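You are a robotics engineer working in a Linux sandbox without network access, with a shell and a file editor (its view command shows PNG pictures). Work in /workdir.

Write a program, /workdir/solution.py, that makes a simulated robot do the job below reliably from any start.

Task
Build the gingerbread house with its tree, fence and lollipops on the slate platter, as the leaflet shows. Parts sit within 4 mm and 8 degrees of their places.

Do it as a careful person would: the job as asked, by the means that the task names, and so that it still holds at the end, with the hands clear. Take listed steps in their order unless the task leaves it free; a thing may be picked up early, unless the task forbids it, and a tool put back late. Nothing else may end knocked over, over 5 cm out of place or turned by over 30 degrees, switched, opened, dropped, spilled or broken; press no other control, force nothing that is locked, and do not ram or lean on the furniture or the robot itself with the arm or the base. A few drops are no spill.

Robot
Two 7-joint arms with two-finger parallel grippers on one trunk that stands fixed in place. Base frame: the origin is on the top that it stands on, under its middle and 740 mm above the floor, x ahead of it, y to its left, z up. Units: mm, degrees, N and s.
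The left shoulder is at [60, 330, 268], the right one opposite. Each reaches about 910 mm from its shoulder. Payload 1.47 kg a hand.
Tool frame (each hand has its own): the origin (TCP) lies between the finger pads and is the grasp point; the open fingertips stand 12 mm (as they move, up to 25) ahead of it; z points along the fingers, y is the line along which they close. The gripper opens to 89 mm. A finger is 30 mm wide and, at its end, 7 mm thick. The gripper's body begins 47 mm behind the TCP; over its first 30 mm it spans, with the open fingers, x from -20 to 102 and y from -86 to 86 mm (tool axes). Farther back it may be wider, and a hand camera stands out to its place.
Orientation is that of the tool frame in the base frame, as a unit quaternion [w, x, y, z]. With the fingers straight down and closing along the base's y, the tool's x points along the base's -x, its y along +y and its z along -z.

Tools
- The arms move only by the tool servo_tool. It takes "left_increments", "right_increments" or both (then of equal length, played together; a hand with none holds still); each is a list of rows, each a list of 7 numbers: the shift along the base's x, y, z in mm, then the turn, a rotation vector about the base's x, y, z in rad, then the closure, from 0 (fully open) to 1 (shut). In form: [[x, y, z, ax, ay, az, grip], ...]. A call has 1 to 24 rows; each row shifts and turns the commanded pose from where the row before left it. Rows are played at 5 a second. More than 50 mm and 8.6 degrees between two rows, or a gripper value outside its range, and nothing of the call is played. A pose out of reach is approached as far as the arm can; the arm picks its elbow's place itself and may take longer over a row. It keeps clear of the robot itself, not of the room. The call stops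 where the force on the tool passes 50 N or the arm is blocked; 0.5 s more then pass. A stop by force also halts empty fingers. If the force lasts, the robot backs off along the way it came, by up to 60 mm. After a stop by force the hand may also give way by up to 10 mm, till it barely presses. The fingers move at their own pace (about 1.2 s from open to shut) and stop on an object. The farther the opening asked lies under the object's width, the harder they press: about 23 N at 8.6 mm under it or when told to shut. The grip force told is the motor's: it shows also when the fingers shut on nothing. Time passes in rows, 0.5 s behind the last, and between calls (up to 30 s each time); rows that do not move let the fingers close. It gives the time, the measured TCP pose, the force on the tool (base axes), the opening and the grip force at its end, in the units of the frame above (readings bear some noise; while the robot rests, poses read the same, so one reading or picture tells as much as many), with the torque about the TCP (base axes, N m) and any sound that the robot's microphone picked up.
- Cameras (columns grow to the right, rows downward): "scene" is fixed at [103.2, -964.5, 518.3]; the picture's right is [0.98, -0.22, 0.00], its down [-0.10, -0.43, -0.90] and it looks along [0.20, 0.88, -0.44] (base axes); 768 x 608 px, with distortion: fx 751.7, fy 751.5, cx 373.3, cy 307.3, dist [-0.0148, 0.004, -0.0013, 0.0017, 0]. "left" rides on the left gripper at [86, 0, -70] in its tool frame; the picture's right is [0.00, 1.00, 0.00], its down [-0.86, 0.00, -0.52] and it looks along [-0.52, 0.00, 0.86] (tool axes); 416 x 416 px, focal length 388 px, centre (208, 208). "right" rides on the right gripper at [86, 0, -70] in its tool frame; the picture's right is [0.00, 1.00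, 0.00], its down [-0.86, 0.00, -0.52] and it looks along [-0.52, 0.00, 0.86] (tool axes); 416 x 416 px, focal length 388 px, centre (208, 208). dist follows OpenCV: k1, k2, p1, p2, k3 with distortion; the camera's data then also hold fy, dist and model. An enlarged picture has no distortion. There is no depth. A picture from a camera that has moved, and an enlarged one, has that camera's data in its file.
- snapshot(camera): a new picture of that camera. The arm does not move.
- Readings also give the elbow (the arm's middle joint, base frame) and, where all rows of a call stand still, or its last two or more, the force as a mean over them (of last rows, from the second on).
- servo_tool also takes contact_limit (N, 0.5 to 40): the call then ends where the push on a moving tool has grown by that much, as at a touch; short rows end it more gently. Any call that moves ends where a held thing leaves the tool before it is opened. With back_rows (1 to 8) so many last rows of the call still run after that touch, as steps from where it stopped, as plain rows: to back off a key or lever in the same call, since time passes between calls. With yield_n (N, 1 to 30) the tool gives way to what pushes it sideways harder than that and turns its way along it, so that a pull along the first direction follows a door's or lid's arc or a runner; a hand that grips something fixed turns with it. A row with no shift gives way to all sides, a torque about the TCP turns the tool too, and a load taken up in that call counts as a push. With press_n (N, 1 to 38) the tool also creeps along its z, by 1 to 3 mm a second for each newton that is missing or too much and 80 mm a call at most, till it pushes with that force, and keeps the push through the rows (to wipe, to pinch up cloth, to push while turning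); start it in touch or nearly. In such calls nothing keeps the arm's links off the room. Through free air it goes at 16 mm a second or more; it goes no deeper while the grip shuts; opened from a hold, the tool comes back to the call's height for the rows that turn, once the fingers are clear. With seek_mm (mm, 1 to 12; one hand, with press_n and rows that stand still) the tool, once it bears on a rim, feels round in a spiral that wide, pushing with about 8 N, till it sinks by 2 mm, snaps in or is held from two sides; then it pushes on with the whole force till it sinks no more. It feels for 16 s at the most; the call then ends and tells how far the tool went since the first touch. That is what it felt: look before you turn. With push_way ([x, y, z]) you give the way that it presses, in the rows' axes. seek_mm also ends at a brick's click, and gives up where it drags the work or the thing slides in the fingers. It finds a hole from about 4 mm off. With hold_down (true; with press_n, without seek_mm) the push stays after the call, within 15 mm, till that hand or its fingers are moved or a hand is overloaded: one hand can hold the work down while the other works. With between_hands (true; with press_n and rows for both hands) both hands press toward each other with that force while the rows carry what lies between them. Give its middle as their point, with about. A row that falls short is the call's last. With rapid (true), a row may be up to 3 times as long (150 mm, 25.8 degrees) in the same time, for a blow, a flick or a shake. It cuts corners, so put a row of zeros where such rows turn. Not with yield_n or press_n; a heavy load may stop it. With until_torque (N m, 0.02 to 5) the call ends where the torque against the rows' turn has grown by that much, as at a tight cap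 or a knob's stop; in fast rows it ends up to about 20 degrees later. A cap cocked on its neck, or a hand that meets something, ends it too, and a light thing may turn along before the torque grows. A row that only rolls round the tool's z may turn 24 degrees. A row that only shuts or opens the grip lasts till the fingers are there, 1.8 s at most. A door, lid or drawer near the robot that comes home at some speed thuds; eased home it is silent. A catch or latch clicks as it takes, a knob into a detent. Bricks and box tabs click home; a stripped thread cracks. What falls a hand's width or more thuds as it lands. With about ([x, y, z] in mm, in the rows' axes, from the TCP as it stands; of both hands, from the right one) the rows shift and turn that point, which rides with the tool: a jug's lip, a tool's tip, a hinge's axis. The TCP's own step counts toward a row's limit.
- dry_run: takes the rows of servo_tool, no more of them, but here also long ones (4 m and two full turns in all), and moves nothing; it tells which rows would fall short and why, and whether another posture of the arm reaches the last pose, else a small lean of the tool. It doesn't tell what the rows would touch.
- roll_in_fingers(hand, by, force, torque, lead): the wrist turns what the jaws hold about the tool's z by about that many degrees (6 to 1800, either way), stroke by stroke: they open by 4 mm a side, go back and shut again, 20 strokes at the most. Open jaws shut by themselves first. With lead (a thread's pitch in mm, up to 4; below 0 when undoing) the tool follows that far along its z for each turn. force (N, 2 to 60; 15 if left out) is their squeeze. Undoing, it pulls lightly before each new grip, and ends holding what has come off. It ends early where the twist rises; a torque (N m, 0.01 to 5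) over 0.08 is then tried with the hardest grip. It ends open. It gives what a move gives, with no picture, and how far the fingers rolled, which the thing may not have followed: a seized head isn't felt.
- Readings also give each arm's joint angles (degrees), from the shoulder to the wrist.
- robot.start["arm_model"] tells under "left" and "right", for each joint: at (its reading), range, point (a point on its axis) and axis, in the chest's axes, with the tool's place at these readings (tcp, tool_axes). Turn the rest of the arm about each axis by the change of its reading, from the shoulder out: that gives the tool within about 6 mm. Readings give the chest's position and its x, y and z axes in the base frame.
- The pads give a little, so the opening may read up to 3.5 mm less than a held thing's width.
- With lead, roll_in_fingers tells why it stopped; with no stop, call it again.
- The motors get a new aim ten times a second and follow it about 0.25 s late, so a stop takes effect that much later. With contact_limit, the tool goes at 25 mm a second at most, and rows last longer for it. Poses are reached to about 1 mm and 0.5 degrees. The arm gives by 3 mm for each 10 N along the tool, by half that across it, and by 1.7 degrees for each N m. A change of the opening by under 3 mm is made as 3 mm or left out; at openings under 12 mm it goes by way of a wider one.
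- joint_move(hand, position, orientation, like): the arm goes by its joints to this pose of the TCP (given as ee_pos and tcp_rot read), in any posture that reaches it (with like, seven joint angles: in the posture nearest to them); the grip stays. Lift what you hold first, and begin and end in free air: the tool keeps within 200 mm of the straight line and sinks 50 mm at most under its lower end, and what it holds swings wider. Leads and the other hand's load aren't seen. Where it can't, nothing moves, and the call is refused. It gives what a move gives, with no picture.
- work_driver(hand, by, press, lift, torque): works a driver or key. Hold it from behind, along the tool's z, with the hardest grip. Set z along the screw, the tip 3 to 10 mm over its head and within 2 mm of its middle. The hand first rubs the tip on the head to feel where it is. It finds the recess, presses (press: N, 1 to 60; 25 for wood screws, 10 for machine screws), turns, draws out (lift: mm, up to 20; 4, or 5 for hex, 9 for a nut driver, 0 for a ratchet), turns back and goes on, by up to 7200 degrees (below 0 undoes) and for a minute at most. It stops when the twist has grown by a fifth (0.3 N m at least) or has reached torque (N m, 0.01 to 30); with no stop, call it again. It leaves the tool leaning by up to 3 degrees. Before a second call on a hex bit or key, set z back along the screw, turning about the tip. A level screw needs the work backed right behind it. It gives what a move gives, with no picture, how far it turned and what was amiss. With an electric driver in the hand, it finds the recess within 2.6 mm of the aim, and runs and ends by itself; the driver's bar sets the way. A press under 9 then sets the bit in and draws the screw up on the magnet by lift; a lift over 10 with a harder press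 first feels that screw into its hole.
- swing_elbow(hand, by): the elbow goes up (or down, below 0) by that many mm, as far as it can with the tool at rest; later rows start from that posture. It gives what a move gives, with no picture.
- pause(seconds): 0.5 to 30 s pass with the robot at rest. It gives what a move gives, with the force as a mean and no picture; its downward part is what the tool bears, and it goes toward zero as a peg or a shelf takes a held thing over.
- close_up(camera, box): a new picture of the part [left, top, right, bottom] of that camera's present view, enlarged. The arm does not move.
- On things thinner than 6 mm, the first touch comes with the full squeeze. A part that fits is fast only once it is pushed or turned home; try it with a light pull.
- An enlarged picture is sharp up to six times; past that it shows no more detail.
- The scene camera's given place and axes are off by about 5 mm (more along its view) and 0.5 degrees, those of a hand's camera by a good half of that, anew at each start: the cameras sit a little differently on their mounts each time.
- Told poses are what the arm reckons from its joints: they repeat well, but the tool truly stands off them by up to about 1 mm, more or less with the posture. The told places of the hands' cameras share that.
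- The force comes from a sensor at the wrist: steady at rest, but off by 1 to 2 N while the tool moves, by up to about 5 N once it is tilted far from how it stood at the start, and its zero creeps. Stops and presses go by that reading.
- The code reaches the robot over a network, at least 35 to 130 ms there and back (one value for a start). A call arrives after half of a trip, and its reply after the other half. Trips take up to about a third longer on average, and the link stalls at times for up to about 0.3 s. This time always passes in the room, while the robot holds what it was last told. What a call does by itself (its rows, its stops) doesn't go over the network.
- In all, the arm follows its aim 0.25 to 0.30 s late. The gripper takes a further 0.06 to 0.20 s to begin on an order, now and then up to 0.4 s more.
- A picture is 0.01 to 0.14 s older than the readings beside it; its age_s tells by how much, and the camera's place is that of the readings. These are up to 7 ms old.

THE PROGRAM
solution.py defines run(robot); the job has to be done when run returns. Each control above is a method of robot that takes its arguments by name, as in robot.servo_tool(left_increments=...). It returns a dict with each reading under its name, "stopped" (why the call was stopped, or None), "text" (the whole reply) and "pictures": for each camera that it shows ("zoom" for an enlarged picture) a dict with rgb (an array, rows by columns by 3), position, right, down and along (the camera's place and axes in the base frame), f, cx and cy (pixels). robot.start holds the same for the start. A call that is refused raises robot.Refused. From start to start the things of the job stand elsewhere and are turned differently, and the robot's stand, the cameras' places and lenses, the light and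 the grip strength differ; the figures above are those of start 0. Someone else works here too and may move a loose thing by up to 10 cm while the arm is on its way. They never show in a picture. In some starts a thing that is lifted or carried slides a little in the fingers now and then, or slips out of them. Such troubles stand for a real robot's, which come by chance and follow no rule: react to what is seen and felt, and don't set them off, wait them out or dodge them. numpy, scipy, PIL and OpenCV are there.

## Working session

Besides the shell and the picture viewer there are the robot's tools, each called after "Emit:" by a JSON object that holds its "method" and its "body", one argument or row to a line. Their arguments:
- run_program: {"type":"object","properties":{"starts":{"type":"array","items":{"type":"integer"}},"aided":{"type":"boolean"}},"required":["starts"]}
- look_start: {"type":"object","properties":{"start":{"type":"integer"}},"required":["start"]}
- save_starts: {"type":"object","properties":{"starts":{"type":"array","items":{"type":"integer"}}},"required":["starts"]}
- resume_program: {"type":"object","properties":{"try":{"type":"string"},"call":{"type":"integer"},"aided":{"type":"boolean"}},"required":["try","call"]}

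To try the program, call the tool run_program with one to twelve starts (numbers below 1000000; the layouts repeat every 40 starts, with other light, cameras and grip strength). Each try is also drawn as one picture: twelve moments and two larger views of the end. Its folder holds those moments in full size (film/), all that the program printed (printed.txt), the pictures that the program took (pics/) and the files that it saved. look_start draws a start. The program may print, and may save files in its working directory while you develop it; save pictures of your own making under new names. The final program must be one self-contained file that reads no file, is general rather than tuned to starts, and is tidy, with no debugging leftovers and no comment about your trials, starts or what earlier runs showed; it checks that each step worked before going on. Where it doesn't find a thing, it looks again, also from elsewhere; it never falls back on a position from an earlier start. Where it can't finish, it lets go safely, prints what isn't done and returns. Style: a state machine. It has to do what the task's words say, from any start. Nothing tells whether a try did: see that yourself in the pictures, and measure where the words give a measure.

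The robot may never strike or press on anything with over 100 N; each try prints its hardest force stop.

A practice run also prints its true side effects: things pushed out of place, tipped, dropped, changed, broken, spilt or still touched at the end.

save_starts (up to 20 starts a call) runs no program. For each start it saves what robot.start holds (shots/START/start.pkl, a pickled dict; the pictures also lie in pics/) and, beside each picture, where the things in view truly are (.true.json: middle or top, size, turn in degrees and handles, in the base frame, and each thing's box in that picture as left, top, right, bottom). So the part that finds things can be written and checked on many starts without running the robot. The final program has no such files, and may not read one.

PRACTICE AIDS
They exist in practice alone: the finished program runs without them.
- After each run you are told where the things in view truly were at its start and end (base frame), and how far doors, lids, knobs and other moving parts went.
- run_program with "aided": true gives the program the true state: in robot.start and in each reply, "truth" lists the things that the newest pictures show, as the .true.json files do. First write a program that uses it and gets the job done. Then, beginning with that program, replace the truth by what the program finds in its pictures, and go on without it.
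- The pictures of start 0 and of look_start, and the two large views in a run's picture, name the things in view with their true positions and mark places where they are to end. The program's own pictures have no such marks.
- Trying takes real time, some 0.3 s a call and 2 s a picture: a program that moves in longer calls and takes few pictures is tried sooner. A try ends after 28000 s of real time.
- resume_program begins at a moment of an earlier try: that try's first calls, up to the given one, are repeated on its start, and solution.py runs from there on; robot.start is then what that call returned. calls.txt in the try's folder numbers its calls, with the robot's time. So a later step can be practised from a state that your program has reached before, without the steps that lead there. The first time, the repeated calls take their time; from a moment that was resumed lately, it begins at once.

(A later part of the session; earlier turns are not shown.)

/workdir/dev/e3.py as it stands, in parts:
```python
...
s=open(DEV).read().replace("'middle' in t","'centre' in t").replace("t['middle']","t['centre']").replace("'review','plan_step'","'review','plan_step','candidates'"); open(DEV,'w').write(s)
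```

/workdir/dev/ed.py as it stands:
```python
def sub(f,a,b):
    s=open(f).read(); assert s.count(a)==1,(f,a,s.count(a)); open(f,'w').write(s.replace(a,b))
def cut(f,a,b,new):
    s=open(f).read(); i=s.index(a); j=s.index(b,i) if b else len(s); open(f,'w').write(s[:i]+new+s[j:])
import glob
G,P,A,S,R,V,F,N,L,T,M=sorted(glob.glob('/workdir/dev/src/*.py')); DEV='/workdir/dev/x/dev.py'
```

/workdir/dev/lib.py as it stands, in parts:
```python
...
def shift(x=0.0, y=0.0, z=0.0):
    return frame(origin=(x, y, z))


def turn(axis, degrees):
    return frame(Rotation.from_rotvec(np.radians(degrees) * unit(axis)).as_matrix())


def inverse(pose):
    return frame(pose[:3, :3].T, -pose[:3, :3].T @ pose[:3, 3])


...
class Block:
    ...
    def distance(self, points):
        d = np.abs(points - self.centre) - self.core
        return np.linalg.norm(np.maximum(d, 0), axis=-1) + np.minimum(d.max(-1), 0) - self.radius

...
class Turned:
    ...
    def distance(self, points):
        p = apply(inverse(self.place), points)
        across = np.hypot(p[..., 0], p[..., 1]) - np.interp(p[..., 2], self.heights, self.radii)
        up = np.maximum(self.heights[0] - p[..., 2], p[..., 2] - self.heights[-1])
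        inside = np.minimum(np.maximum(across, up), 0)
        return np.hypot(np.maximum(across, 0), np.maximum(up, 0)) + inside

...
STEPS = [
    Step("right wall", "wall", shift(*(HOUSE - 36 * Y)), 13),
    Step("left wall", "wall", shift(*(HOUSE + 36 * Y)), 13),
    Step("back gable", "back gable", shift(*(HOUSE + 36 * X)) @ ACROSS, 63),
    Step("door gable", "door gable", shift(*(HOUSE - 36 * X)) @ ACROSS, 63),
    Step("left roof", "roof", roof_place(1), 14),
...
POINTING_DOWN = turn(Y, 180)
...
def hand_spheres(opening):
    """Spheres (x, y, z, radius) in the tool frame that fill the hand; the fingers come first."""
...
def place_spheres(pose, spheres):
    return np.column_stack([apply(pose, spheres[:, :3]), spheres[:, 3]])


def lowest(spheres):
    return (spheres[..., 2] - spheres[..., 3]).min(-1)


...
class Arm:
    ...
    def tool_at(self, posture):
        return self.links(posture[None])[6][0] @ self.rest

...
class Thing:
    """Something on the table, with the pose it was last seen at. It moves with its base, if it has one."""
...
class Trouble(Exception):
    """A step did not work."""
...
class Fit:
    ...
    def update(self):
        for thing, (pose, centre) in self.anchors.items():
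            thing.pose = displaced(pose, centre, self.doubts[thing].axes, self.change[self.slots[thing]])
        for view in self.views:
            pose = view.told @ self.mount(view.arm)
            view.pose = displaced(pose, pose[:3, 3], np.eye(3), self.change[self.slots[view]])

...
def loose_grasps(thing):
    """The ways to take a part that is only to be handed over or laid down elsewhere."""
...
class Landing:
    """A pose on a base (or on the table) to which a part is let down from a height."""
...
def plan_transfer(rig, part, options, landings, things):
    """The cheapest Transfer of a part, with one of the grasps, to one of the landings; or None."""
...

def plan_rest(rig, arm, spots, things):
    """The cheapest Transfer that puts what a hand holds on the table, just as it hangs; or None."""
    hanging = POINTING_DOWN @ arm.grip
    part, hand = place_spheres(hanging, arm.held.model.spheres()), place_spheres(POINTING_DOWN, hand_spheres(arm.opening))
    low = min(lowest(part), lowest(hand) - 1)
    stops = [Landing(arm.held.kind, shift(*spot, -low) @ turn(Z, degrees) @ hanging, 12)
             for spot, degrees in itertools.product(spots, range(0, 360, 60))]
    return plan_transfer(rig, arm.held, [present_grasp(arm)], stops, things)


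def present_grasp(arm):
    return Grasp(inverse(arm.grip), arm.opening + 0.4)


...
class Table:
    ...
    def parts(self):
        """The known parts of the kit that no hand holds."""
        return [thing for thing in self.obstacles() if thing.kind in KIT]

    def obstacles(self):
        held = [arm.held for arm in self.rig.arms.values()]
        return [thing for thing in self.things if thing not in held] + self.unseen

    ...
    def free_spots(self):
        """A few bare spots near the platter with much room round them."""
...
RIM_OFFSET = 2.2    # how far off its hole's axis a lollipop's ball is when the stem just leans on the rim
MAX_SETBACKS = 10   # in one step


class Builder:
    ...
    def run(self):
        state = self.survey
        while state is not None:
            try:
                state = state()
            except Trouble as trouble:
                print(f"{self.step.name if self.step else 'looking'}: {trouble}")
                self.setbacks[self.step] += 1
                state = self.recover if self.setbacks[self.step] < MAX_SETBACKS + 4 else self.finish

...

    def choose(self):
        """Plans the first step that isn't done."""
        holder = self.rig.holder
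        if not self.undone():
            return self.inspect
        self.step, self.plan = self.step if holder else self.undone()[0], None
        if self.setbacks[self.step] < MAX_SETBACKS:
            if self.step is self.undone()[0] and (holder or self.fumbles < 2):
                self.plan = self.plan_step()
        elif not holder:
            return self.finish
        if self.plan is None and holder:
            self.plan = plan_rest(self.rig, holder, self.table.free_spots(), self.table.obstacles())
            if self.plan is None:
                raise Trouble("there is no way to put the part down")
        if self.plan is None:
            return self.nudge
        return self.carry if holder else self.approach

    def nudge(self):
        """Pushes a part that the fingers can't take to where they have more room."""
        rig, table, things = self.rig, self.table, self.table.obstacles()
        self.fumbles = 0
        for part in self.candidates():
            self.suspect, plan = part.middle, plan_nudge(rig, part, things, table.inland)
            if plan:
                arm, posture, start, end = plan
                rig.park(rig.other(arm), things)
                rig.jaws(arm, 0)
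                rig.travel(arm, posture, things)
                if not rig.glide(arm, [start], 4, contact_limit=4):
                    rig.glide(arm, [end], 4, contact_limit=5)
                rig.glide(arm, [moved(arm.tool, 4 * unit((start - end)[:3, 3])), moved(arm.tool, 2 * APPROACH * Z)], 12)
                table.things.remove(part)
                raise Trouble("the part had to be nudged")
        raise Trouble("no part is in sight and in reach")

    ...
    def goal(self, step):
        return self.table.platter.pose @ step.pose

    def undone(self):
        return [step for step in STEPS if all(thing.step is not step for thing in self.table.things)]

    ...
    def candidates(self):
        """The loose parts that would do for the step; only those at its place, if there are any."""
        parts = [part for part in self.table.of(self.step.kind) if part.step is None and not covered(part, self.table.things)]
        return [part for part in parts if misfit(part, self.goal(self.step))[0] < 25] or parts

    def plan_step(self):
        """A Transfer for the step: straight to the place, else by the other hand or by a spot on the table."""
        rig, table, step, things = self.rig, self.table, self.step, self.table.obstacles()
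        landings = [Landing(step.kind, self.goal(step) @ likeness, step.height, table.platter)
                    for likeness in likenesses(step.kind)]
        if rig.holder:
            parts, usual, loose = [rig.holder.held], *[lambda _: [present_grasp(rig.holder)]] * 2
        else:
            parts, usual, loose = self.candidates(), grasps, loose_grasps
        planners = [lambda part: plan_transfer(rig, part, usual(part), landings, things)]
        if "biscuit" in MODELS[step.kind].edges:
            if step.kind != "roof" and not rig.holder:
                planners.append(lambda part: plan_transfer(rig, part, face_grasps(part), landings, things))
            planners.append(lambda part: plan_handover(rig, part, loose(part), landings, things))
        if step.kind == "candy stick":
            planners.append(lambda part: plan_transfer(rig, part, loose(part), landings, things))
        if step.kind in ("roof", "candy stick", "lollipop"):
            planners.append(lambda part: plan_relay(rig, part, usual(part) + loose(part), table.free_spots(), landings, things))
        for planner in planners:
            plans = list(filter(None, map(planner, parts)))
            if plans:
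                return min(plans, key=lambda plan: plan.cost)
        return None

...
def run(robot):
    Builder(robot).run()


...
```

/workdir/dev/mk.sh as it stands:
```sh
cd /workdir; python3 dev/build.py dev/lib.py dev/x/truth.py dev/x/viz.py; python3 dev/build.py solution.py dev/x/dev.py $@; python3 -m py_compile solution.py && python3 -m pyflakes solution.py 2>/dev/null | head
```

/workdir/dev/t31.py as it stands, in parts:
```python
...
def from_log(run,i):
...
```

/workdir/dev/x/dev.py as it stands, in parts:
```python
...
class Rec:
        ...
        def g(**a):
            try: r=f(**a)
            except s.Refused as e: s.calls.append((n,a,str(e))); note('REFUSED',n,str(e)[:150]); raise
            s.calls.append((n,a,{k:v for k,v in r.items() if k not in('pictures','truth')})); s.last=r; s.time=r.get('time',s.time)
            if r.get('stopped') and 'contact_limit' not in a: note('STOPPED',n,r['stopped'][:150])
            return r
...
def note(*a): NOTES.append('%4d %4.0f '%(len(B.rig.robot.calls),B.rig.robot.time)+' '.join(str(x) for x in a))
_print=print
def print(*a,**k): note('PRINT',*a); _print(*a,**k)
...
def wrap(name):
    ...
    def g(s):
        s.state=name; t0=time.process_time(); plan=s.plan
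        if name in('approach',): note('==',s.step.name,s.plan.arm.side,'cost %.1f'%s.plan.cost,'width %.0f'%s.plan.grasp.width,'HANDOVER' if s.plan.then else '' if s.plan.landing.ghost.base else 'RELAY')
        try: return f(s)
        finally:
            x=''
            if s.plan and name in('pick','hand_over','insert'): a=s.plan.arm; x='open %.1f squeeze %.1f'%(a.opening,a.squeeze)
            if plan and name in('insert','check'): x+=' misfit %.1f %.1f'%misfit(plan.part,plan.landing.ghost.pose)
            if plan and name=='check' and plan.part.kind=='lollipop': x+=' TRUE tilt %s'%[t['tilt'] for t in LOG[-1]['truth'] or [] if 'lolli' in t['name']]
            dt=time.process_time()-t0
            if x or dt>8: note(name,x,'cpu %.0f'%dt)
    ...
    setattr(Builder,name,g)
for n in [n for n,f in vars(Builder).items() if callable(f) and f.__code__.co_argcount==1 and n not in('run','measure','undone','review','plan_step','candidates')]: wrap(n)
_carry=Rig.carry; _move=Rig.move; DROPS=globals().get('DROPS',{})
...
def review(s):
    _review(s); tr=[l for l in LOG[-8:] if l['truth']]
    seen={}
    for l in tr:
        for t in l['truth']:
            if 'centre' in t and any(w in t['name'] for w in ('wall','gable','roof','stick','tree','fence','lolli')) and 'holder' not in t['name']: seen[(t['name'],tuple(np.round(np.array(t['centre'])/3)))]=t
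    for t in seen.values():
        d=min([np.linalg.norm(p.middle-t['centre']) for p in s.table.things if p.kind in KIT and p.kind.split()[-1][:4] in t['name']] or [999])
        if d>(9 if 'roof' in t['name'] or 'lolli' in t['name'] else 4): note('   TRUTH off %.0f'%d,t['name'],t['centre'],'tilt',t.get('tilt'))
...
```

```bash
cd /workdir/dev; cp -r src src_bak6; python3 - <<'E'
from ed import *
cut(L,'def plan_rest(','def present_grasp','''def plan_rest(rig, part, options, spots, things):
    """A Transfer, with one of the grasps, that puts a part on the table just as it hangs from the hand; or None."""
    for grasp in sorted(options, key=lambda g: g.cost):
        hanging = POINTING_DOWN @ inverse(grasp.tool)
        low = min(lowest(place_spheres(hanging, part.model.spheres())),
                  lowest(place_spheres(POINTING_DOWN, hand_spheres(grasp.width + 8))) - 1)
        stops = [Landing(part.kind, shift(*spot, -low) @ turn(Z, degrees) @ hanging, 12)
                 for spot, degrees in itertools.product(spots, range(0, 360, 60))]
        plan = plan_transfer(rig, part, [grasp], stops, things)
        if plan:
            return plan
    return None


''')
cut(M,'    def choose(self):','    def nudge(self):','''    def choose(self):
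        """Plans the first step that isn't done, or the putting aside of a part that hinders it."""
        rig, table, holder = self.rig, self.table, self.rig.holder
        if not self.undone():
            return self.inspect
        self.step, self.plan = self.undone()[0], None
        hopeful, blocker = self.setbacks[self.step] < MAX_SETBACKS, self.blocker()
        if holder:
            if hopeful and not blocker and holder.held.kind == self.step.kind:
                self.plan = self.plan_step()
            self.plan = self.plan or plan_rest(rig, holder.held, [present_grasp(holder)], table.free_spots(), table.obstacles())
            if not self.plan:
                raise Trouble("there is no way to put the part down")
            return self.carry
        if not hopeful:
            return self.finish
        if self.fumbles < 2 and blocker:
            self.plan = plan_rest(rig, blocker, loose_grasps(blocker), table.free_spots(), table.obstacles())
        elif self.fumbles < 2:
            self.plan = self.plan_step()
        return self.approach if self.plan else self.nudge

''')
sub(M,'''        for part in self.candidates():
            self.suspect''','''        for part in [self.blocker()] if self.blocker() else self.candidates():
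            self.suspect''')
sub(M,'''    def plan_step(self):''','''    def blocker(self):
        """A loose part of another kind that lies where the step's part has to pass, or None."""
        ghost = Thing(self.step.kind, self.goal(self.step))
        for part in self.table.parts():
            if part.step is None and part.kind != ghost.kind:
                spheres = place_spheres(part.pose, part.model.spheres())
                if (ghost.distance(spheres[:, :3] - np.arange(0, self.step.height, 4)[:, None, None] * Z) < spheres[:, 3] + 1).any():
                    return part
        return None

    def plan_step(self):''')
sub(M,'''            except Trouble as trouble:
                print(f"{self.step''','''            except FAILURES as trouble:
                print(f"{self.step''')
sub(M,'''            except Trouble as trouble:
                print(f"leaving''','''            except FAILURES as trouble:
                print(f"leaving''')
sub(M,'''MAX_SETBACKS = 10   # in one step
''','''MAX_SETBACKS = 10   # in one step
FAILURES = (Trouble, ValueError, IndexError)    # views that show too little can leave the numbers without a solution
''')
sub(DEV,'''        try: return f(s)
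        finally:''','''        try: return f(s)
        except Trouble: raise
        except Exception:
            import traceback; note('BUG',traceback.format_exc()); _print('BUG'); raise
        finally:''')
sub(DEV,"'plan_step','candidates')","'plan_step','candidates','blocker')")
sub(DEV,'''and 'holder' not in t['name']:''','''and 'holder' not in t['name'] and 'rest' not in t['name']:''')
E
cat > x/exp13.py <<'E'
def experiment(B):
    rng=np.random.default_rng(int(abs(sum(B.rig.robot.start['left_ee_pos']))*10)+SEED)
    DROPS.update({s.name:rng.uniform(0,0.9) for s in STEPS if rng.uniform()<0.45})
    note('DROPS',{k:round(v,2) for k,v in DROPS.items()}); B.run()
SEED=1
E
sh mk.sh dev/x/exp13.py; cat > t45.py <<'E'
from t31 import *
np.set_printoptions(precision=1,suppress=True,linewidth=200)
B,D=from_log('040_start19',18); T=B.table
for a in B.rig.arms.values(): a.joints=B.rig.parking[a.side]; a.tool=a.tool_at(a.joints)
t0=time.time(); B.choose(); print(B.step.name,B.blocker().kind,B.plan and (B.plan.part.kind,B.plan.cost,B.plan.arm.side,B.plan.landing.ghost.middle),time.time()-t0)
E
python3 t45.py
```

```text
right roof candy stick ('candy stick', np.float64(0.18235884605544386), 'right', array([165., 125.,   6.])) 0.6312093734741211
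```

```bash
cd /workdir; ls; wc -l dev/src/*; cat dev/x/exp13.py; tail -5 solution.py
```

```text
__pycache__
dev
pics
runs
shots
solution.py
start0
   101 dev/src/01_geom.py
   256 dev/src/02_parts.py
   207 dev/src/03_arm.py
   217 dev/src/04_scene.py
   143 dev/src/05_rig.py
    98 dev/src/06_view.py
   245 dev/src/07_fit.py
   256 dev/src/08_find.py
   308 dev/src/09_plan.py
   239 dev/src/10_stock.py
   416 dev/src/11_machine.py
  2486 total
def experiment(B):
    rng=np.random.default_rng(int(abs(sum(B.rig.robot.start['left_ee_pos']))*10)+SEED)
    DROPS.update({s.name:rng.uniform(0,0.9) for s in STEPS if rng.uniform()<0.45})
    note('DROPS',{k:round(v,2) for k,v in DROPS.items()}); B.run()
SEED=1
def experiment(B):
    rng=np.random.default_rng(int(abs(sum(B.rig.robot.start['left_ee_pos']))*10)+SEED)
    DROPS.update({s.name:rng.uniform(0,0.9) for s in STEPS if rng.uniform()<0.45})
    note('DROPS',{k:round(v,2) for k,v in DROPS.items()}); B.run()
SEED=1
```

Emit:
{"method": "run_program", "body": {
  "starts": [11,13,14,15,17,21],
  "aided": true
}}

```text
start 11: the program ran to its end; ended at 1097 s after 504 calls; force stops 0; side effects: none; picture: runs/044_start11/film.png
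truly, at the start (base frame, mm): slate platter middle [329.0, -47.0, 12.0], turned -91.0 degrees; gingerbread side wall middle [271.0, 178.0, 36.0], turned -89.0 degrees; gingerbread side wall middle [309.0, 179.0, 36.0], turned -89.0 degrees; gingerbread door gable middle [347.0, 180.0, 52.0], turned -89.0 degrees; gingerbread back gable middle [385.0, 181.0, 52.0], turned -89.0 degrees; gingerbread roof panel middle [112.0, 88.0, 11.0], turned 99.0 degrees; gingerbread roof panel middle [223.0, -321.0, 11.0], turned 65.0 degrees; striped candy stick middle [193.0, -42.0, 12.0], turned 4.0 degrees; forked tree biscuit middle [455.0, -299.0, 37.0], turned -94.0 degrees; pointed tree biscuit middle [493.0, -301.0, 45.0], turned -94.0 degrees; fence biscuit middle [417.0, -296.0, 26.0], turned -94.0 degrees; orange lollipop middle [159.0, -152.0, 6.0], turned -147.0 degrees; orange lollipop middle [112.0, -214.0, 6.0], turned 138.0 degrees; gingerbread leaflet middle [560.0, 17.0, 133.0], turned -94.0 degrees; wall biscuit holder middle [328.0, 180.0, 9.0], turned -89.0 degrees; garden biscuit holder middle [436.0, -297.0, 12.0], turned -94.0 degrees
truly, at the end (base frame, mm): slate platter middle [329.0, -47.0, 12.0], turned -91.0 degrees; gingerbread side wall middle [347.0, -38.0, 40.0], turned -1.0 degrees; gingerbread side wall middle [349.0, 33.0, 40.0], turned 178.0 degrees; gingerbread door gable middle [346.0, 180.0, 52.0], turned -89.0 degrees; gingerbread back gable middle [454.0, 109.0, 12.0], turned -76.0 degrees; gingerbread roof panel middle [112.0, 88.0, 11.0], turned 99.0 degrees; gingerbread roof panel middle [223.0, -321.0, 11.0], turned 65.0 degrees; striped candy stick middle [193.0, -42.0, 12.0], turned 4.0 degrees; forked tree biscuit middle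 [455.0, -299.0, 37.0], turned -94.0 degrees; pointed tree biscuit middle [493.0, -301.0, 45.0], turned -94.0 degrees; fence biscuit middle [417.0, -296.0, 26.0], turned -94.0 degrees; orange lollipop middle [159.0, -152.0, 6.0], turned -147.0 degrees; orange lollipop middle [112.0, -214.0, 6.0], turned 138.0 degrees; green biscuit cutter middle [330.0, 380.0, 16.0], turned 25.0 degrees; wooden lid middle [445.0, 440.0, 18.0], turned -90.0 degrees; orange biscuit cutter middle [245.0, 320.0, 16.0], turned -21.0 degrees
right wall: the part has left the fingers
left wall: the part has left the fingers
back gable: the part has left the fingers
back gable: the part has left the fingers
back gable: the part had to be nudged
back gable: the part has left the fingers
back gable: the fingers did not get to the part
back gable: the part had to be nudged
back gable: the part had to be nudged
back gable: the part had to be nudged
back gable: the part had to be nudged
back gable: the part had to be nudged
Not done: back gable, door gable, left roof, right roof, candy stick, forked tree, pointed tree, fence, left lollipop, right lollipop.

start 13: the program ran to its end; ended at 1658 s after 852 calls; force stops 0; side effects: none; picture: runs/044_start13/film.png
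truly, at the start (base frame, mm): slate platter middle [370.0, -110.0, 12.0], turned -90.0 degrees; gingerbread side wall middle [339.0, 103.0, 36.0], turned -88.0 degrees; gingerbread side wall middle [377.0, 105.0, 36.0], turned -88.0 degrees; gingerbread door gable middle [414.0, 107.0, 52.0], turned -88.0 degrees; gingerbread back gable middle [452.0, 108.0, 52.0], turned -88.0 degrees; gingerbread roof panel middle [143.0, 52.0, 11.0], turned 101.0 degrees; gingerbread roof panel middle [192.0, -332.0, 11.0], turned 64.0 degrees; striped candy stick middle [240.0, -200.0, 12.0], turned -10.0 degrees; forked tree biscuit middle [416.0, -352.0, 37.0], turned -94.0 degrees; pointed tree biscuit middle [454.0, -355.0, 45.0], turned -94.0 degrees; fence biscuit middle [378.0, -349.0, 26.0], turned -94.0 degrees; orange lollipop middle [176.0, -161.0, 6.0], turned -67.0 degrees; orange lollipop middle [418.0, -286.0, 10.0], turned 121.0 degrees; gingerbread leaflet middle [595.0, -103.0, 133.0], turned -91.0 degrees; wall biscuit holder middle [395.0, 106.0, 9.0], turned -88.0 degrees; garden biscuit holder middle [397.0, -350.0, 12.0], turned -94.0 degrees
truly, at the end (base frame, mm): slate platter middle [370.0, -110.0, 12.0], turned -90.0 degrees; gingerbread side wall middle [388.0, -101.0, 40.0], turned 180.0 degrees; gingerbread side wall middle [388.0, -29.0, 40.0], turned 180.0 degrees; gingerbread door gable middle [352.0, -65.0, 56.0], turned -90.0 degrees; gingerbread back gable middle [424.0, -65.0, 56.0], turned -90.0 degrees; gingerbread roof panel middle [389.0, -34.0, 90.0], turned -90.0 degrees; gingerbread roof panel middle [389.0, -97.0, 90.0], turned -90.0 degrees; striped candy stick middle [388.0, -65.0, 107.0], turned 90.0 degrees; forked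 tree biscuit middle [406.0, -188.0, 41.0], turned 90.0 degrees; pointed tree biscuit middle [406.0, -188.0, 49.0], turned 179.0 degrees; fence biscuit middle [318.0, -184.0, 30.0], turned -90.0 degrees; orange lollipop middle [304.0, -26.0, 38.0], turned 20.0 degrees; orange lollipop middle [306.0, -103.0, 38.0], turned 40.0 degrees; green biscuit cutter middle [380.0, 330.0, 16.0], turned 25.0 degrees; wooden lid middle [495.0, 390.0, 18.0], turned -90.0 degrees; white biscuit cutter middle [485.0, 535.0, 16.0], turned 71.0 degrees
left wall: the part has left the fingers
door gable: the part has left the fingers
left roof: the part has left the fingers
right roof: the part has left the fingers
right roof: the part has left the fingers
right roof: the part had to be nudged
forked tree: the part has left the fingers
pointed tree: the part has left the fingers
pointed tree: the part had to be nudged
pointed tree: the part had to be nudged
The house is built.

start 14: the program ran to its end; ended at 744 s after 319 calls; force stops 0; side effects: cutter orange was pushed out of place; picture: runs/044_start14/film.png
truly, at the start (base frame, mm): slate platter middle [402.0, -317.0, 12.0], turned -88.0 degrees; gingerbread side wall middle [344.0, -64.0, 36.0], turned -86.0 degrees; gingerbread side wall middle [382.0, -61.0, 36.0], turned -86.0 degrees; gingerbread door gable middle [419.0, -59.0, 52.0], turned -86.0 degrees; gingerbread back gable middle [457.0, -56.0, 52.0], turned -86.0 degrees; gingerbread roof panel middle [150.0, -96.0, 11.0], turned 127.0 degrees; gingerbread roof panel middle [170.0, -488.0, 11.0], turned 103.0 degrees; striped candy stick middle [210.0, -271.0, 12.0], turned 10.0 degrees; forked tree biscuit middle [424.0, -567.0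, 37.0], turned -94.0 degrees; pointed tree biscuit middle [462.0, -570.0, 45.0], turned -94.0 degrees; fence biscuit middle [387.0, -565.0, 26.0], turned -94.0 degrees; orange lollipop middle [195.0, -402.0, 6.0], turned 117.0 degrees; orange lollipop middle [164.0, -589.0, 6.0], turned -125.0 degrees; wall biscuit holder middle [400.0, -60.0, 9.0], turned -86.0 degrees; gingerbread leaflet middle [620.0, -278.0, 133.0], turned -87.0 degrees; orange biscuit cutter middle [295.0, 70.0, 16.0], turned -21.0 degrees
truly, at the end (base frame, mm): slate platter middle [402.0, -317.0, 12.0], turned -88.0 degrees; gingerbread side wall middle [420.0, -307.0, 40.0], turned 2.0 degrees; gingerbread side wall middle [306.0, 65.0, 3.0], turned -30.0 degrees; gingerbread door gable middle [420.0, -59.0, 52.0], turned -86.0 degrees; gingerbread back gable middle [458.0, -56.0, 52.0], turned -86.0 degrees; gingerbread roof panel middle [150.0, -96.0, 11.0], turned 127.0 degrees; gingerbread roof panel middle [170.0, -488.0, 11.0], turned 103.0 degrees; striped candy stick middle [210.0, -271.0, 12.0], turned 10.0 degrees; forked tree biscuit middle [424.0, -567.0, 37.0], turned -94.0 degrees; pointed tree biscuit middle [462.0, -570.0, 45.0], turned -94.0 degrees; fence biscuit middle [387.0, -565.0, 26.0], turned -94.0 degrees; orange lollipop middle [195.0, -402.0, 6.0], turned 117.0 degrees; orange lollipop middle [164.0, -589.0, 6.0], turned -125.0 degrees; teal biscuit cutter middle [390.0, 400.0, 16.0], turned 48.0 degrees; pink biscuit cutter middle [260.0, 375.0, 16.0], turned -67.0 degrees; yellow biscuit cutter middle [295.0, 460.0, 16.0], turned 2.0 degrees
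left wall: the part has left the fingers
left wall: the part has left the fingers
left wall: the part had to be nudged
left wall: the fingers did not get to the part
left wall: the fingers did not get to the part
left wall: the part had to be nudged
left wall: the fingers did not get to the part
left wall: the fingers did not get to the part
left wall: the part had to be nudged
left wall: the fingers did not get to the part
Not done: left wall, back gable, door gable, left roof, right roof, candy stick, forked tree, pointed tree, fence, left lollipop, right lollipop.

start 15: the program ran to its end; ended at 1231 s after 693 calls; force stops 0; side effects: none; picture: runs/044_start15/film.png
truly, at the start (base frame, mm): slate platter middle [369.0, -112.0, 12.0], turned -93.0 degrees; gingerbread side wall middle [328.0, 127.0, 36.0], turned -71.0 degrees; gingerbread side wall middle [364.0, 140.0, 36.0], turned -71.0 degrees; gingerbread door gable middle [400.0, 152.0, 52.0], turned -71.0 degrees; gingerbread back gable middle [436.0, 165.0, 52.0], turned -71.0 degrees; gingerbread roof panel middle [136.0, 215.0, 11.0], turned 102.0 degrees; gingerbread roof panel middle [113.0, -97.0, 11.0], turned -174.0 degrees; forked tree biscuit middle [270.0, -357.0, 37.0], turned -119.0 degrees; pointed tree biscuit middle [304.0, -376.0, 45.0], turned -119.0 degrees; fence biscuit middle [237.0, -339.0, 26.0], turned -119.0 degrees; orange lollipop middle [492.0, -400.0, 6.0], turned 42.0 degrees; orange lollipop middle [415.0, -353.0, 6.0], turned 117.0 degrees; gingerbread leaflet middle [593.0, -34.0, 133.0], turned -92.0 degrees; wall biscuit holder middle [382.0, 146.0, 9.0], turned -71.0 degrees; orange biscuit cutter middle [245.0, 270.0, 16.0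], turned -21.0 degrees
truly, at the end (base frame, mm): slate platter middle [369.0, -112.0, 12.0], turned -93.0 degrees; gingerbread side wall middle [388.0, -104.0, 40.0], turned 177.0 degrees; gingerbread side wall middle [391.0, -32.0, 40.0], turned 177.0 degrees; gingerbread door gable middle [353.0, -66.0, 56.0], turned -93.0 degrees; gingerbread back gable middle [426.0, -69.0, 56.0], turned -93.0 degrees; gingerbread roof panel middle [386.0, -99.0, 90.0], turned -93.0 degrees; gingerbread roof panel middle [394.0, -36.0, 90.0], turned -93.0 degrees; striped candy stick middle [389.0, -68.0, 107.0], turned 87.0 degrees; forked tree biscuit middle [400.0, -191.0, 41.0], turned -94.0 degrees; pointed tree biscuit middle [400.0, -191.0, 49.0], turned -4.0 degrees; fence biscuit middle [313.0, -185.0, 30.0], turned -93.0 degrees; orange lollipop middle [309.0, -24.0, 38.0], turned 180.0 degrees; orange lollipop middle [305.0, -106.0, 38.0], turned 6.0 degrees; wooden lid middle [445.0, 390.0, 18.0], turned -90.0 degrees; stoneware crock middle [310.0, 465.0, 22.0], turned -90.0 degrees; purple biscuit cutter middle [210.0, 350.0, 16.0], turned -90.0 degrees
door gable: the part has left the fingers
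left roof: the part has left the fingers
left roof: the part does not sit right
pointed tree: the part has left the fingers
left lollipop: the part has left the fingers
right lollipop: the part has left the fingers
The house is built.

start 17: the program ran to its end; ended at 1741 s after 879 calls; force stops 0; side effects: none; picture: runs/044_start17/film.png
truly, at the start (base frame, mm): slate platter middle [367.0, -115.0, 12.0], turned -89.0 degrees; gingerbread side wall middle [337.0, 131.0, 36.0], turned -90.0 degrees; gingerbread side wall middle [375.0, 131.0, 36.0], turned -90.0 degrees; gingerbread door gable middle [413.0, 131.0, 52.0], turned -90.0 degrees; gingerbread back gable middle [451.0, 131.0, 52.0], turned -90.0 degrees; gingerbread roof panel middle [200.0, 61.0, 11.0], turned -69.0 degrees; gingerbread roof panel middle [191.0, -340.0, 11.0], turned -172.0 degrees; striped candy stick middle [226.0, -46.0, 12.0], turned -35.0 degrees; forked tree biscuit middle [398.0, -328.0, 37.0], turned -91.0 degrees; pointed tree biscuit middle [436.0, -329.0, 45.0], turned -91.0 degrees; fence biscuit middle [360.0, -328.0, 26.0], turned -91.0 degrees; orange lollipop middle [494.0, -340.0, 6.0], turned 9.0 degrees; orange lollipop middle [489.0, -217.0, 6.0], turned 34.0 degrees; gingerbread leaflet middle [643.0, -202.0, 133.0], turned -89.0 degrees; wall biscuit holder middle [394.0, 131.0, 9.0], turned -90.0 degrees; garden biscuit holder middle [379.0, -328.0, 12.0], turned -91.0 degrees
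truly, at the end (base frame, mm): slate platter middle [367.0, -115.0, 12.0], turned -89.0 degrees; gingerbread side wall middle [386.0, -105.0, 40.0], turned -179.0 degrees; gingerbread side wall middle [384.0, -33.0, 40.0], turned -179.0 degrees; gingerbread door gable middle [349.0, -70.0, 56.0], turned -89.0 degrees; gingerbread back gable middle [420.0, -68.0, 56.0], turned -89.0 degrees; gingerbread roof panel middle [383.0, -37.0, 90.0], turned -88.0 degrees; gingerbread roof panel middle [384.0, -101.0, 90.0], turned 92.0 degrees; striped candy stick middle [384.0, -69.0, 107.0], turned -88.0 degrees; forked tree biscuit middle [405.0, -192.0, 41.0], turned -88.0 degrees; pointed tree biscuit middle [404.0, -191.0, 49.0], turned 0.0 degrees; fence biscuit middle [318.0, -191.0, 30.0], turned 92.0 degrees; orange lollipop middle [304.0, -110.0, 38.0], turned -43.0 degrees; orange lollipop middle [303.0, -31.0, 38.0], turned 21.0 degrees; green biscuit cutter middle [380.0, 330.0, 16.0], turned 25.0 degrees; stoneware crock middle [360.0, 465.0, 22.0], turned -90.0 degrees; orange biscuit cutter middle [295.0, 270.0, 16.0], turned -21.0 degrees
left roof: the part has left the fingers
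right roof: the part has left the fingers
candy stick: the part has left the fingers
forked tree: the part has left the fingers
fence: the part has left the fingers
right lollipop: the part is not where it was
right lollipop: the part has left the fingers
right lollipop: the fingers did not get to the part
right lollipop: the part had to be nudged
right lollipop: the fingers did not get to the part
right lollipop: the fingers did not get to the part
right lollipop: the part had to be nudged
right lollipop: the fingers did not get to the part
The house is built.

start 21: the program ran to its end; ended at 1679 s after 813 calls; force stops 0; side effects: cutter orange was pushed out of place; picture: runs/044_start21/film.png
truly, at the start (base frame, mm): slate platter middle [393.0, -308.0, 12.0], turned -85.0 degrees; gingerbread side wall middle [395.0, -51.0, 36.0], turned -102.0 degrees; gingerbread side wall middle [432.0, -60.0, 36.0], turned -102.0 degrees; gingerbread door gable middle [469.0, -68.0, 52.0], turned -102.0 degrees; gingerbread back gable middle [506.0, -76.0, 52.0], turned -102.0 degrees; gingerbread roof panel middle [179.0, -119.0, 11.0], turned -169.0 degrees; gingerbread roof panel middle [138.0, -533.0, 11.0], turned -31.0 degrees; striped candy stick middle [225.0, -270.0, 12.0], turned 16.0 degrees; forked tree biscuit middle [447.0, -572.0, 37.0], turned -92.0 degrees; pointed tree biscuit middle [485.0, -573.0, 45.0], turned -92.0 degrees; fence biscuit middle [409.0, -570.0, 26.0], turned -92.0 degrees; orange lollipop middle [153.0, -438.0, 6.0], turned -103.0 degrees; orange lollipop middle [270.0, -395.0, 6.0], turned -75.0 degrees; wall biscuit holder middle [450.0, -64.0, 9.0], turned -102.0 degrees; green biscuit cutter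 middle [380.0, 130.0, 16.0], turned 25.0 degrees; orange biscuit cutter middle [295.0, 70.0, 16.0], turned -21.0 degrees
truly, at the end (base frame, mm): slate platter middle [393.0, -308.0, 12.0], turned -85.0 degrees; gingerbread side wall middle [404.0, -227.0, 40.0], turned -175.0 degrees; gingerbread side wall middle [411.0, -298.0, 40.0], turned 5.0 degrees; gingerbread door gable middle [372.0, -265.0, 56.0], turned -85.0 degrees; gingerbread back gable middle [443.0, -260.0, 56.0], turned -85.0 degrees; gingerbread roof panel middle [406.0, -231.0, 90.0], turned 94.0 degrees; gingerbread roof panel middle [410.0, -294.0, 90.0], turned 95.0 degrees; striped candy stick middle [408.0, -263.0, 107.0], turned -86.0 degrees; forked tree biscuit middle [434.0, -383.0, 41.0], turned 95.0 degrees; pointed tree biscuit middle [317.0, -486.0, 3.0], turned 90.0 degrees; fence biscuit middle [409.0, -570.0, 26.0], turned -92.0 degrees; orange lollipop middle [153.0, -438.0, 6.0], turned -103.0 degrees; orange lollipop middle [270.0, -395.0, 6.0], turned -75.0 degrees; teal biscuit cutter middle [390.0, 400.0, 16.0], turned 48.0 degrees; pink biscuit cutter middle [260.0, 375.0, 16.0], turned -67.0 degrees; yellow biscuit cutter middle [295.0, 460.0, 16.0], turned 2.0 degrees
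right wall: the part has left the fingers
left wall: the fingers did not get to the part
left wall: the fingers closed on nothing
left wall: the part had to be nudged
left wall: the part has left the fingers
left roof: the part has left the fingers
right roof: the part has left the fingers
right roof: the fingers closed on nothing
right roof: the part had to be nudged
candy stick: the part has left the fingers
forked tree: the part has left the fingers
pointed tree: the part has left the fingers
pointed tree: the part had to be nudged
pointed tree: the part had to be nudged
pointed tree: the part had to be nudged
pointed tree: the part had to be nudged
pointed tree: the part had to be nudged
pointed tree: the part had to be nudged
pointed tree: the part had to be nudged
pointed tree: the part had to be nudged
pointed tree: the part had to be nudged
Not done: pointed tree, fence, left lollipop, right lollipop.
```

```bash
cd /workdir/dev; cat n.sh; sh n.sh 044_start11 170 | tail -60
```

```text
#!/bin/sh
# brief notes: n.sh RUN
grep -v "fit#\|stem margin\| align  cpu\|pick open\|insert open" /workdir/runs/$1/notes.txt | sed 's/np.float64//g; s/array//g; s/  */ /g' | cut -c1-${2:-150}
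 62 150 PRINT right wall: the part has left the fingers
 81 179 fallen#5 wall (([218.7, 33.4, 28.4]), ([ 1. , -0.1, 0. ]), ([-0., -0., 1.])) cpu 2
 81 179 TRUTH off 37 gingerbread side wall [271.0, 178.0, 36.0] tilt 0
 81 179 == right wall left cost 0.4 width 6 
 96 222 low carry n 33 fall mean 43 max 48 astray 12
 117 246 check misfit 0.6 0.7 cpu 0
 117 246 == left wall left cost 1.8 width 6 
 128 268 INJECTED DROP at [311.5 42. 75.6] fall 47
 129 269 PRINT left wall: the part has left the fingers
 145 299 fallen#16 wall (([302.2, 73.1, 18.5]), ([0. , 0.3, 0.9]), ([-0.3, 0.9, -0.3])) cpu 3
 145 299 TRUTH off 108 gingerbread side wall [309.0, 179.0, 36.0] tilt 0
 145 299 choose cpu 12
 145 299 == left wall right cost 2.4 width 56 HANDOVER
 154 334 STOPPED servo_tool stopped in row 1 (right hand): the held thing left the tool; the commanded pose is now the measured one
 159 351 low carry n 30 fall mean 38 max 52 astray 46
 171 368 hand_over open 5.6 squeeze 5.4 cpu 0
 175 378 low carry n 23 fall mean 40 max 48 astray 8
 196 402 check misfit 0.5 0.3 cpu 0
 196 402 == back gable left cost 0.3 width 6 
 207 422 INJECTED DROP at [476. 66.7 100.2] fall 57
 208 424 PRINT back gable: the part has left the fingers
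 224 448 fallen#27 back gable (([479.6, 80.3, 38.3]), ([-0.8, 0. , 0.5]), ([ 0.5, -0. , 0.8])) cpu 3
 224 448 TRUTH off 40 gingerbread back gable [385.0, 181.0, 52.0] tilt 0
 224 448 == back gable left cost 9.9 width 71 HANDOVER
 231 469 STOPPED servo_tool stopped in row 1 (left hand): the held thing left the tool; the commanded pose is now the measured one
 232 471 PRINT back gable: the part has left the fingers
 249 503 fallen#32 back gable (([477.7, 85.9, 36.3]), ([-0.8, -0. , 0.6]), ([0.6, 0. , 0.8])) cpu 3
 249 503 TRUTH off 7 gingerbread back gable [481.0, 80.0, 38.0] tilt 33
 255 525 PRINT back gable: the part had to be nudged
 269 554 fallen#37 back gable (([477.9, 85.8, 36.4]), ([-0.8, -0. , 0.6]), ([0.6, 0. , 0.8])) cpu 3
 269 554 fallen#38 pointed tree None cpu 3
 301 620 fallen#42 pointed tree None cpu 3
 313 645 fallen#46 pointed tree None cpu 3
 325 669 fallen#50 pointed tree None cpu 1
 337 687 fallen#54 pointed tree (([ 492.4, -301.6, 44.5]), ([ 1. , -0.1, 0. ]), ([-0., 0., 1.])) cpu 1
 337 687 search cpu 32
 337 687 == back gable right cost 8.7 width 71 HANDOVER
 349 714 STOPPED servo_tool stopped in row 3 (right hand): the held thing left the tool; the commanded pose is now the measured one
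 349 714 PRINT back gable: the part has left the fingers
 366 746 fallen#59 back gable (([482. , 80.5, 34.7]), ([-0.8, 0. , 0.7]), ([ 0.7, -0. , 0.8])) cpu 3
 366 746 TRUTH off 5 gingerbread back gable [480.0, 85.0, 36.0] tilt 39
 366 746 == back gable right cost 8.4 width 68 HANDOVER
 375 771 PRINT back gable: the fingers did not get to the part
 400 826 PRINT back gable: the part had to be nudged
 414 856 fallen#68 back gable (([461.3, 32.1, 24.1]), ([-0.5, 0.1, 0.9]), ([ 0.9, -0.2, 0.5])) cpu 4
 414 856 TRUTH off 54 gingerbread back gable [485.0, 80.0, 33.0] tilt 45
 421 880 PRINT back gable: the part had to be nudged
 437 916 fallen#72 back gable (([458.8, 69.6, 19.4]), ([-0.4, -0.1, 0.9]), ([0.9, 0.2, 0.4])) cpu 3
 437 916 TRUTH off 38 gingerbread back gable [463.0, 32.0, 24.0] tilt 61
 443 940 PRINT back gable: the part had to be nudged
 457 967 fallen#78 back gable (([455.3, 21.2, 20.9]), ([-0.4, 0. , 0.9]), ([ 0.9, -0. , 0.4])) cpu 4
 457 967 TRUTH off 48 gingerbread back gable [460.0, 69.0, 19.0] tilt 68
 464 994 PRINT back gable: the part had to be nudged
 478 1018 fallen#82 back gable (([457.8, 60.1, 20.4]), ([-0.4, -0. , 0.9]), ([0.9, 0.1, 0.4])) cpu 4
 478 1018 TRUTH off 39 gingerbread back gable [457.0, 21.0, 21.0] tilt 66
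 485 1044 PRINT back gable: the part had to be nudged
 501 1084 fallen#86 back gable (([453. , 109.5, 12.7]), ([-0.2, -0.1, 1. ]), ([0.9, 0.2, 0.2])) cpu 3
 501 1084 TRUTH off 51 gingerbread back gable [459.0, 59.0, 20.0] tilt 66
 501 1084 search cpu 10
 504 1097 PRINT Not done: back gable, door gable, left roof, right roof, candy stick, forked tree, pointed tree, fence, left lollipop, right lollipop.
```

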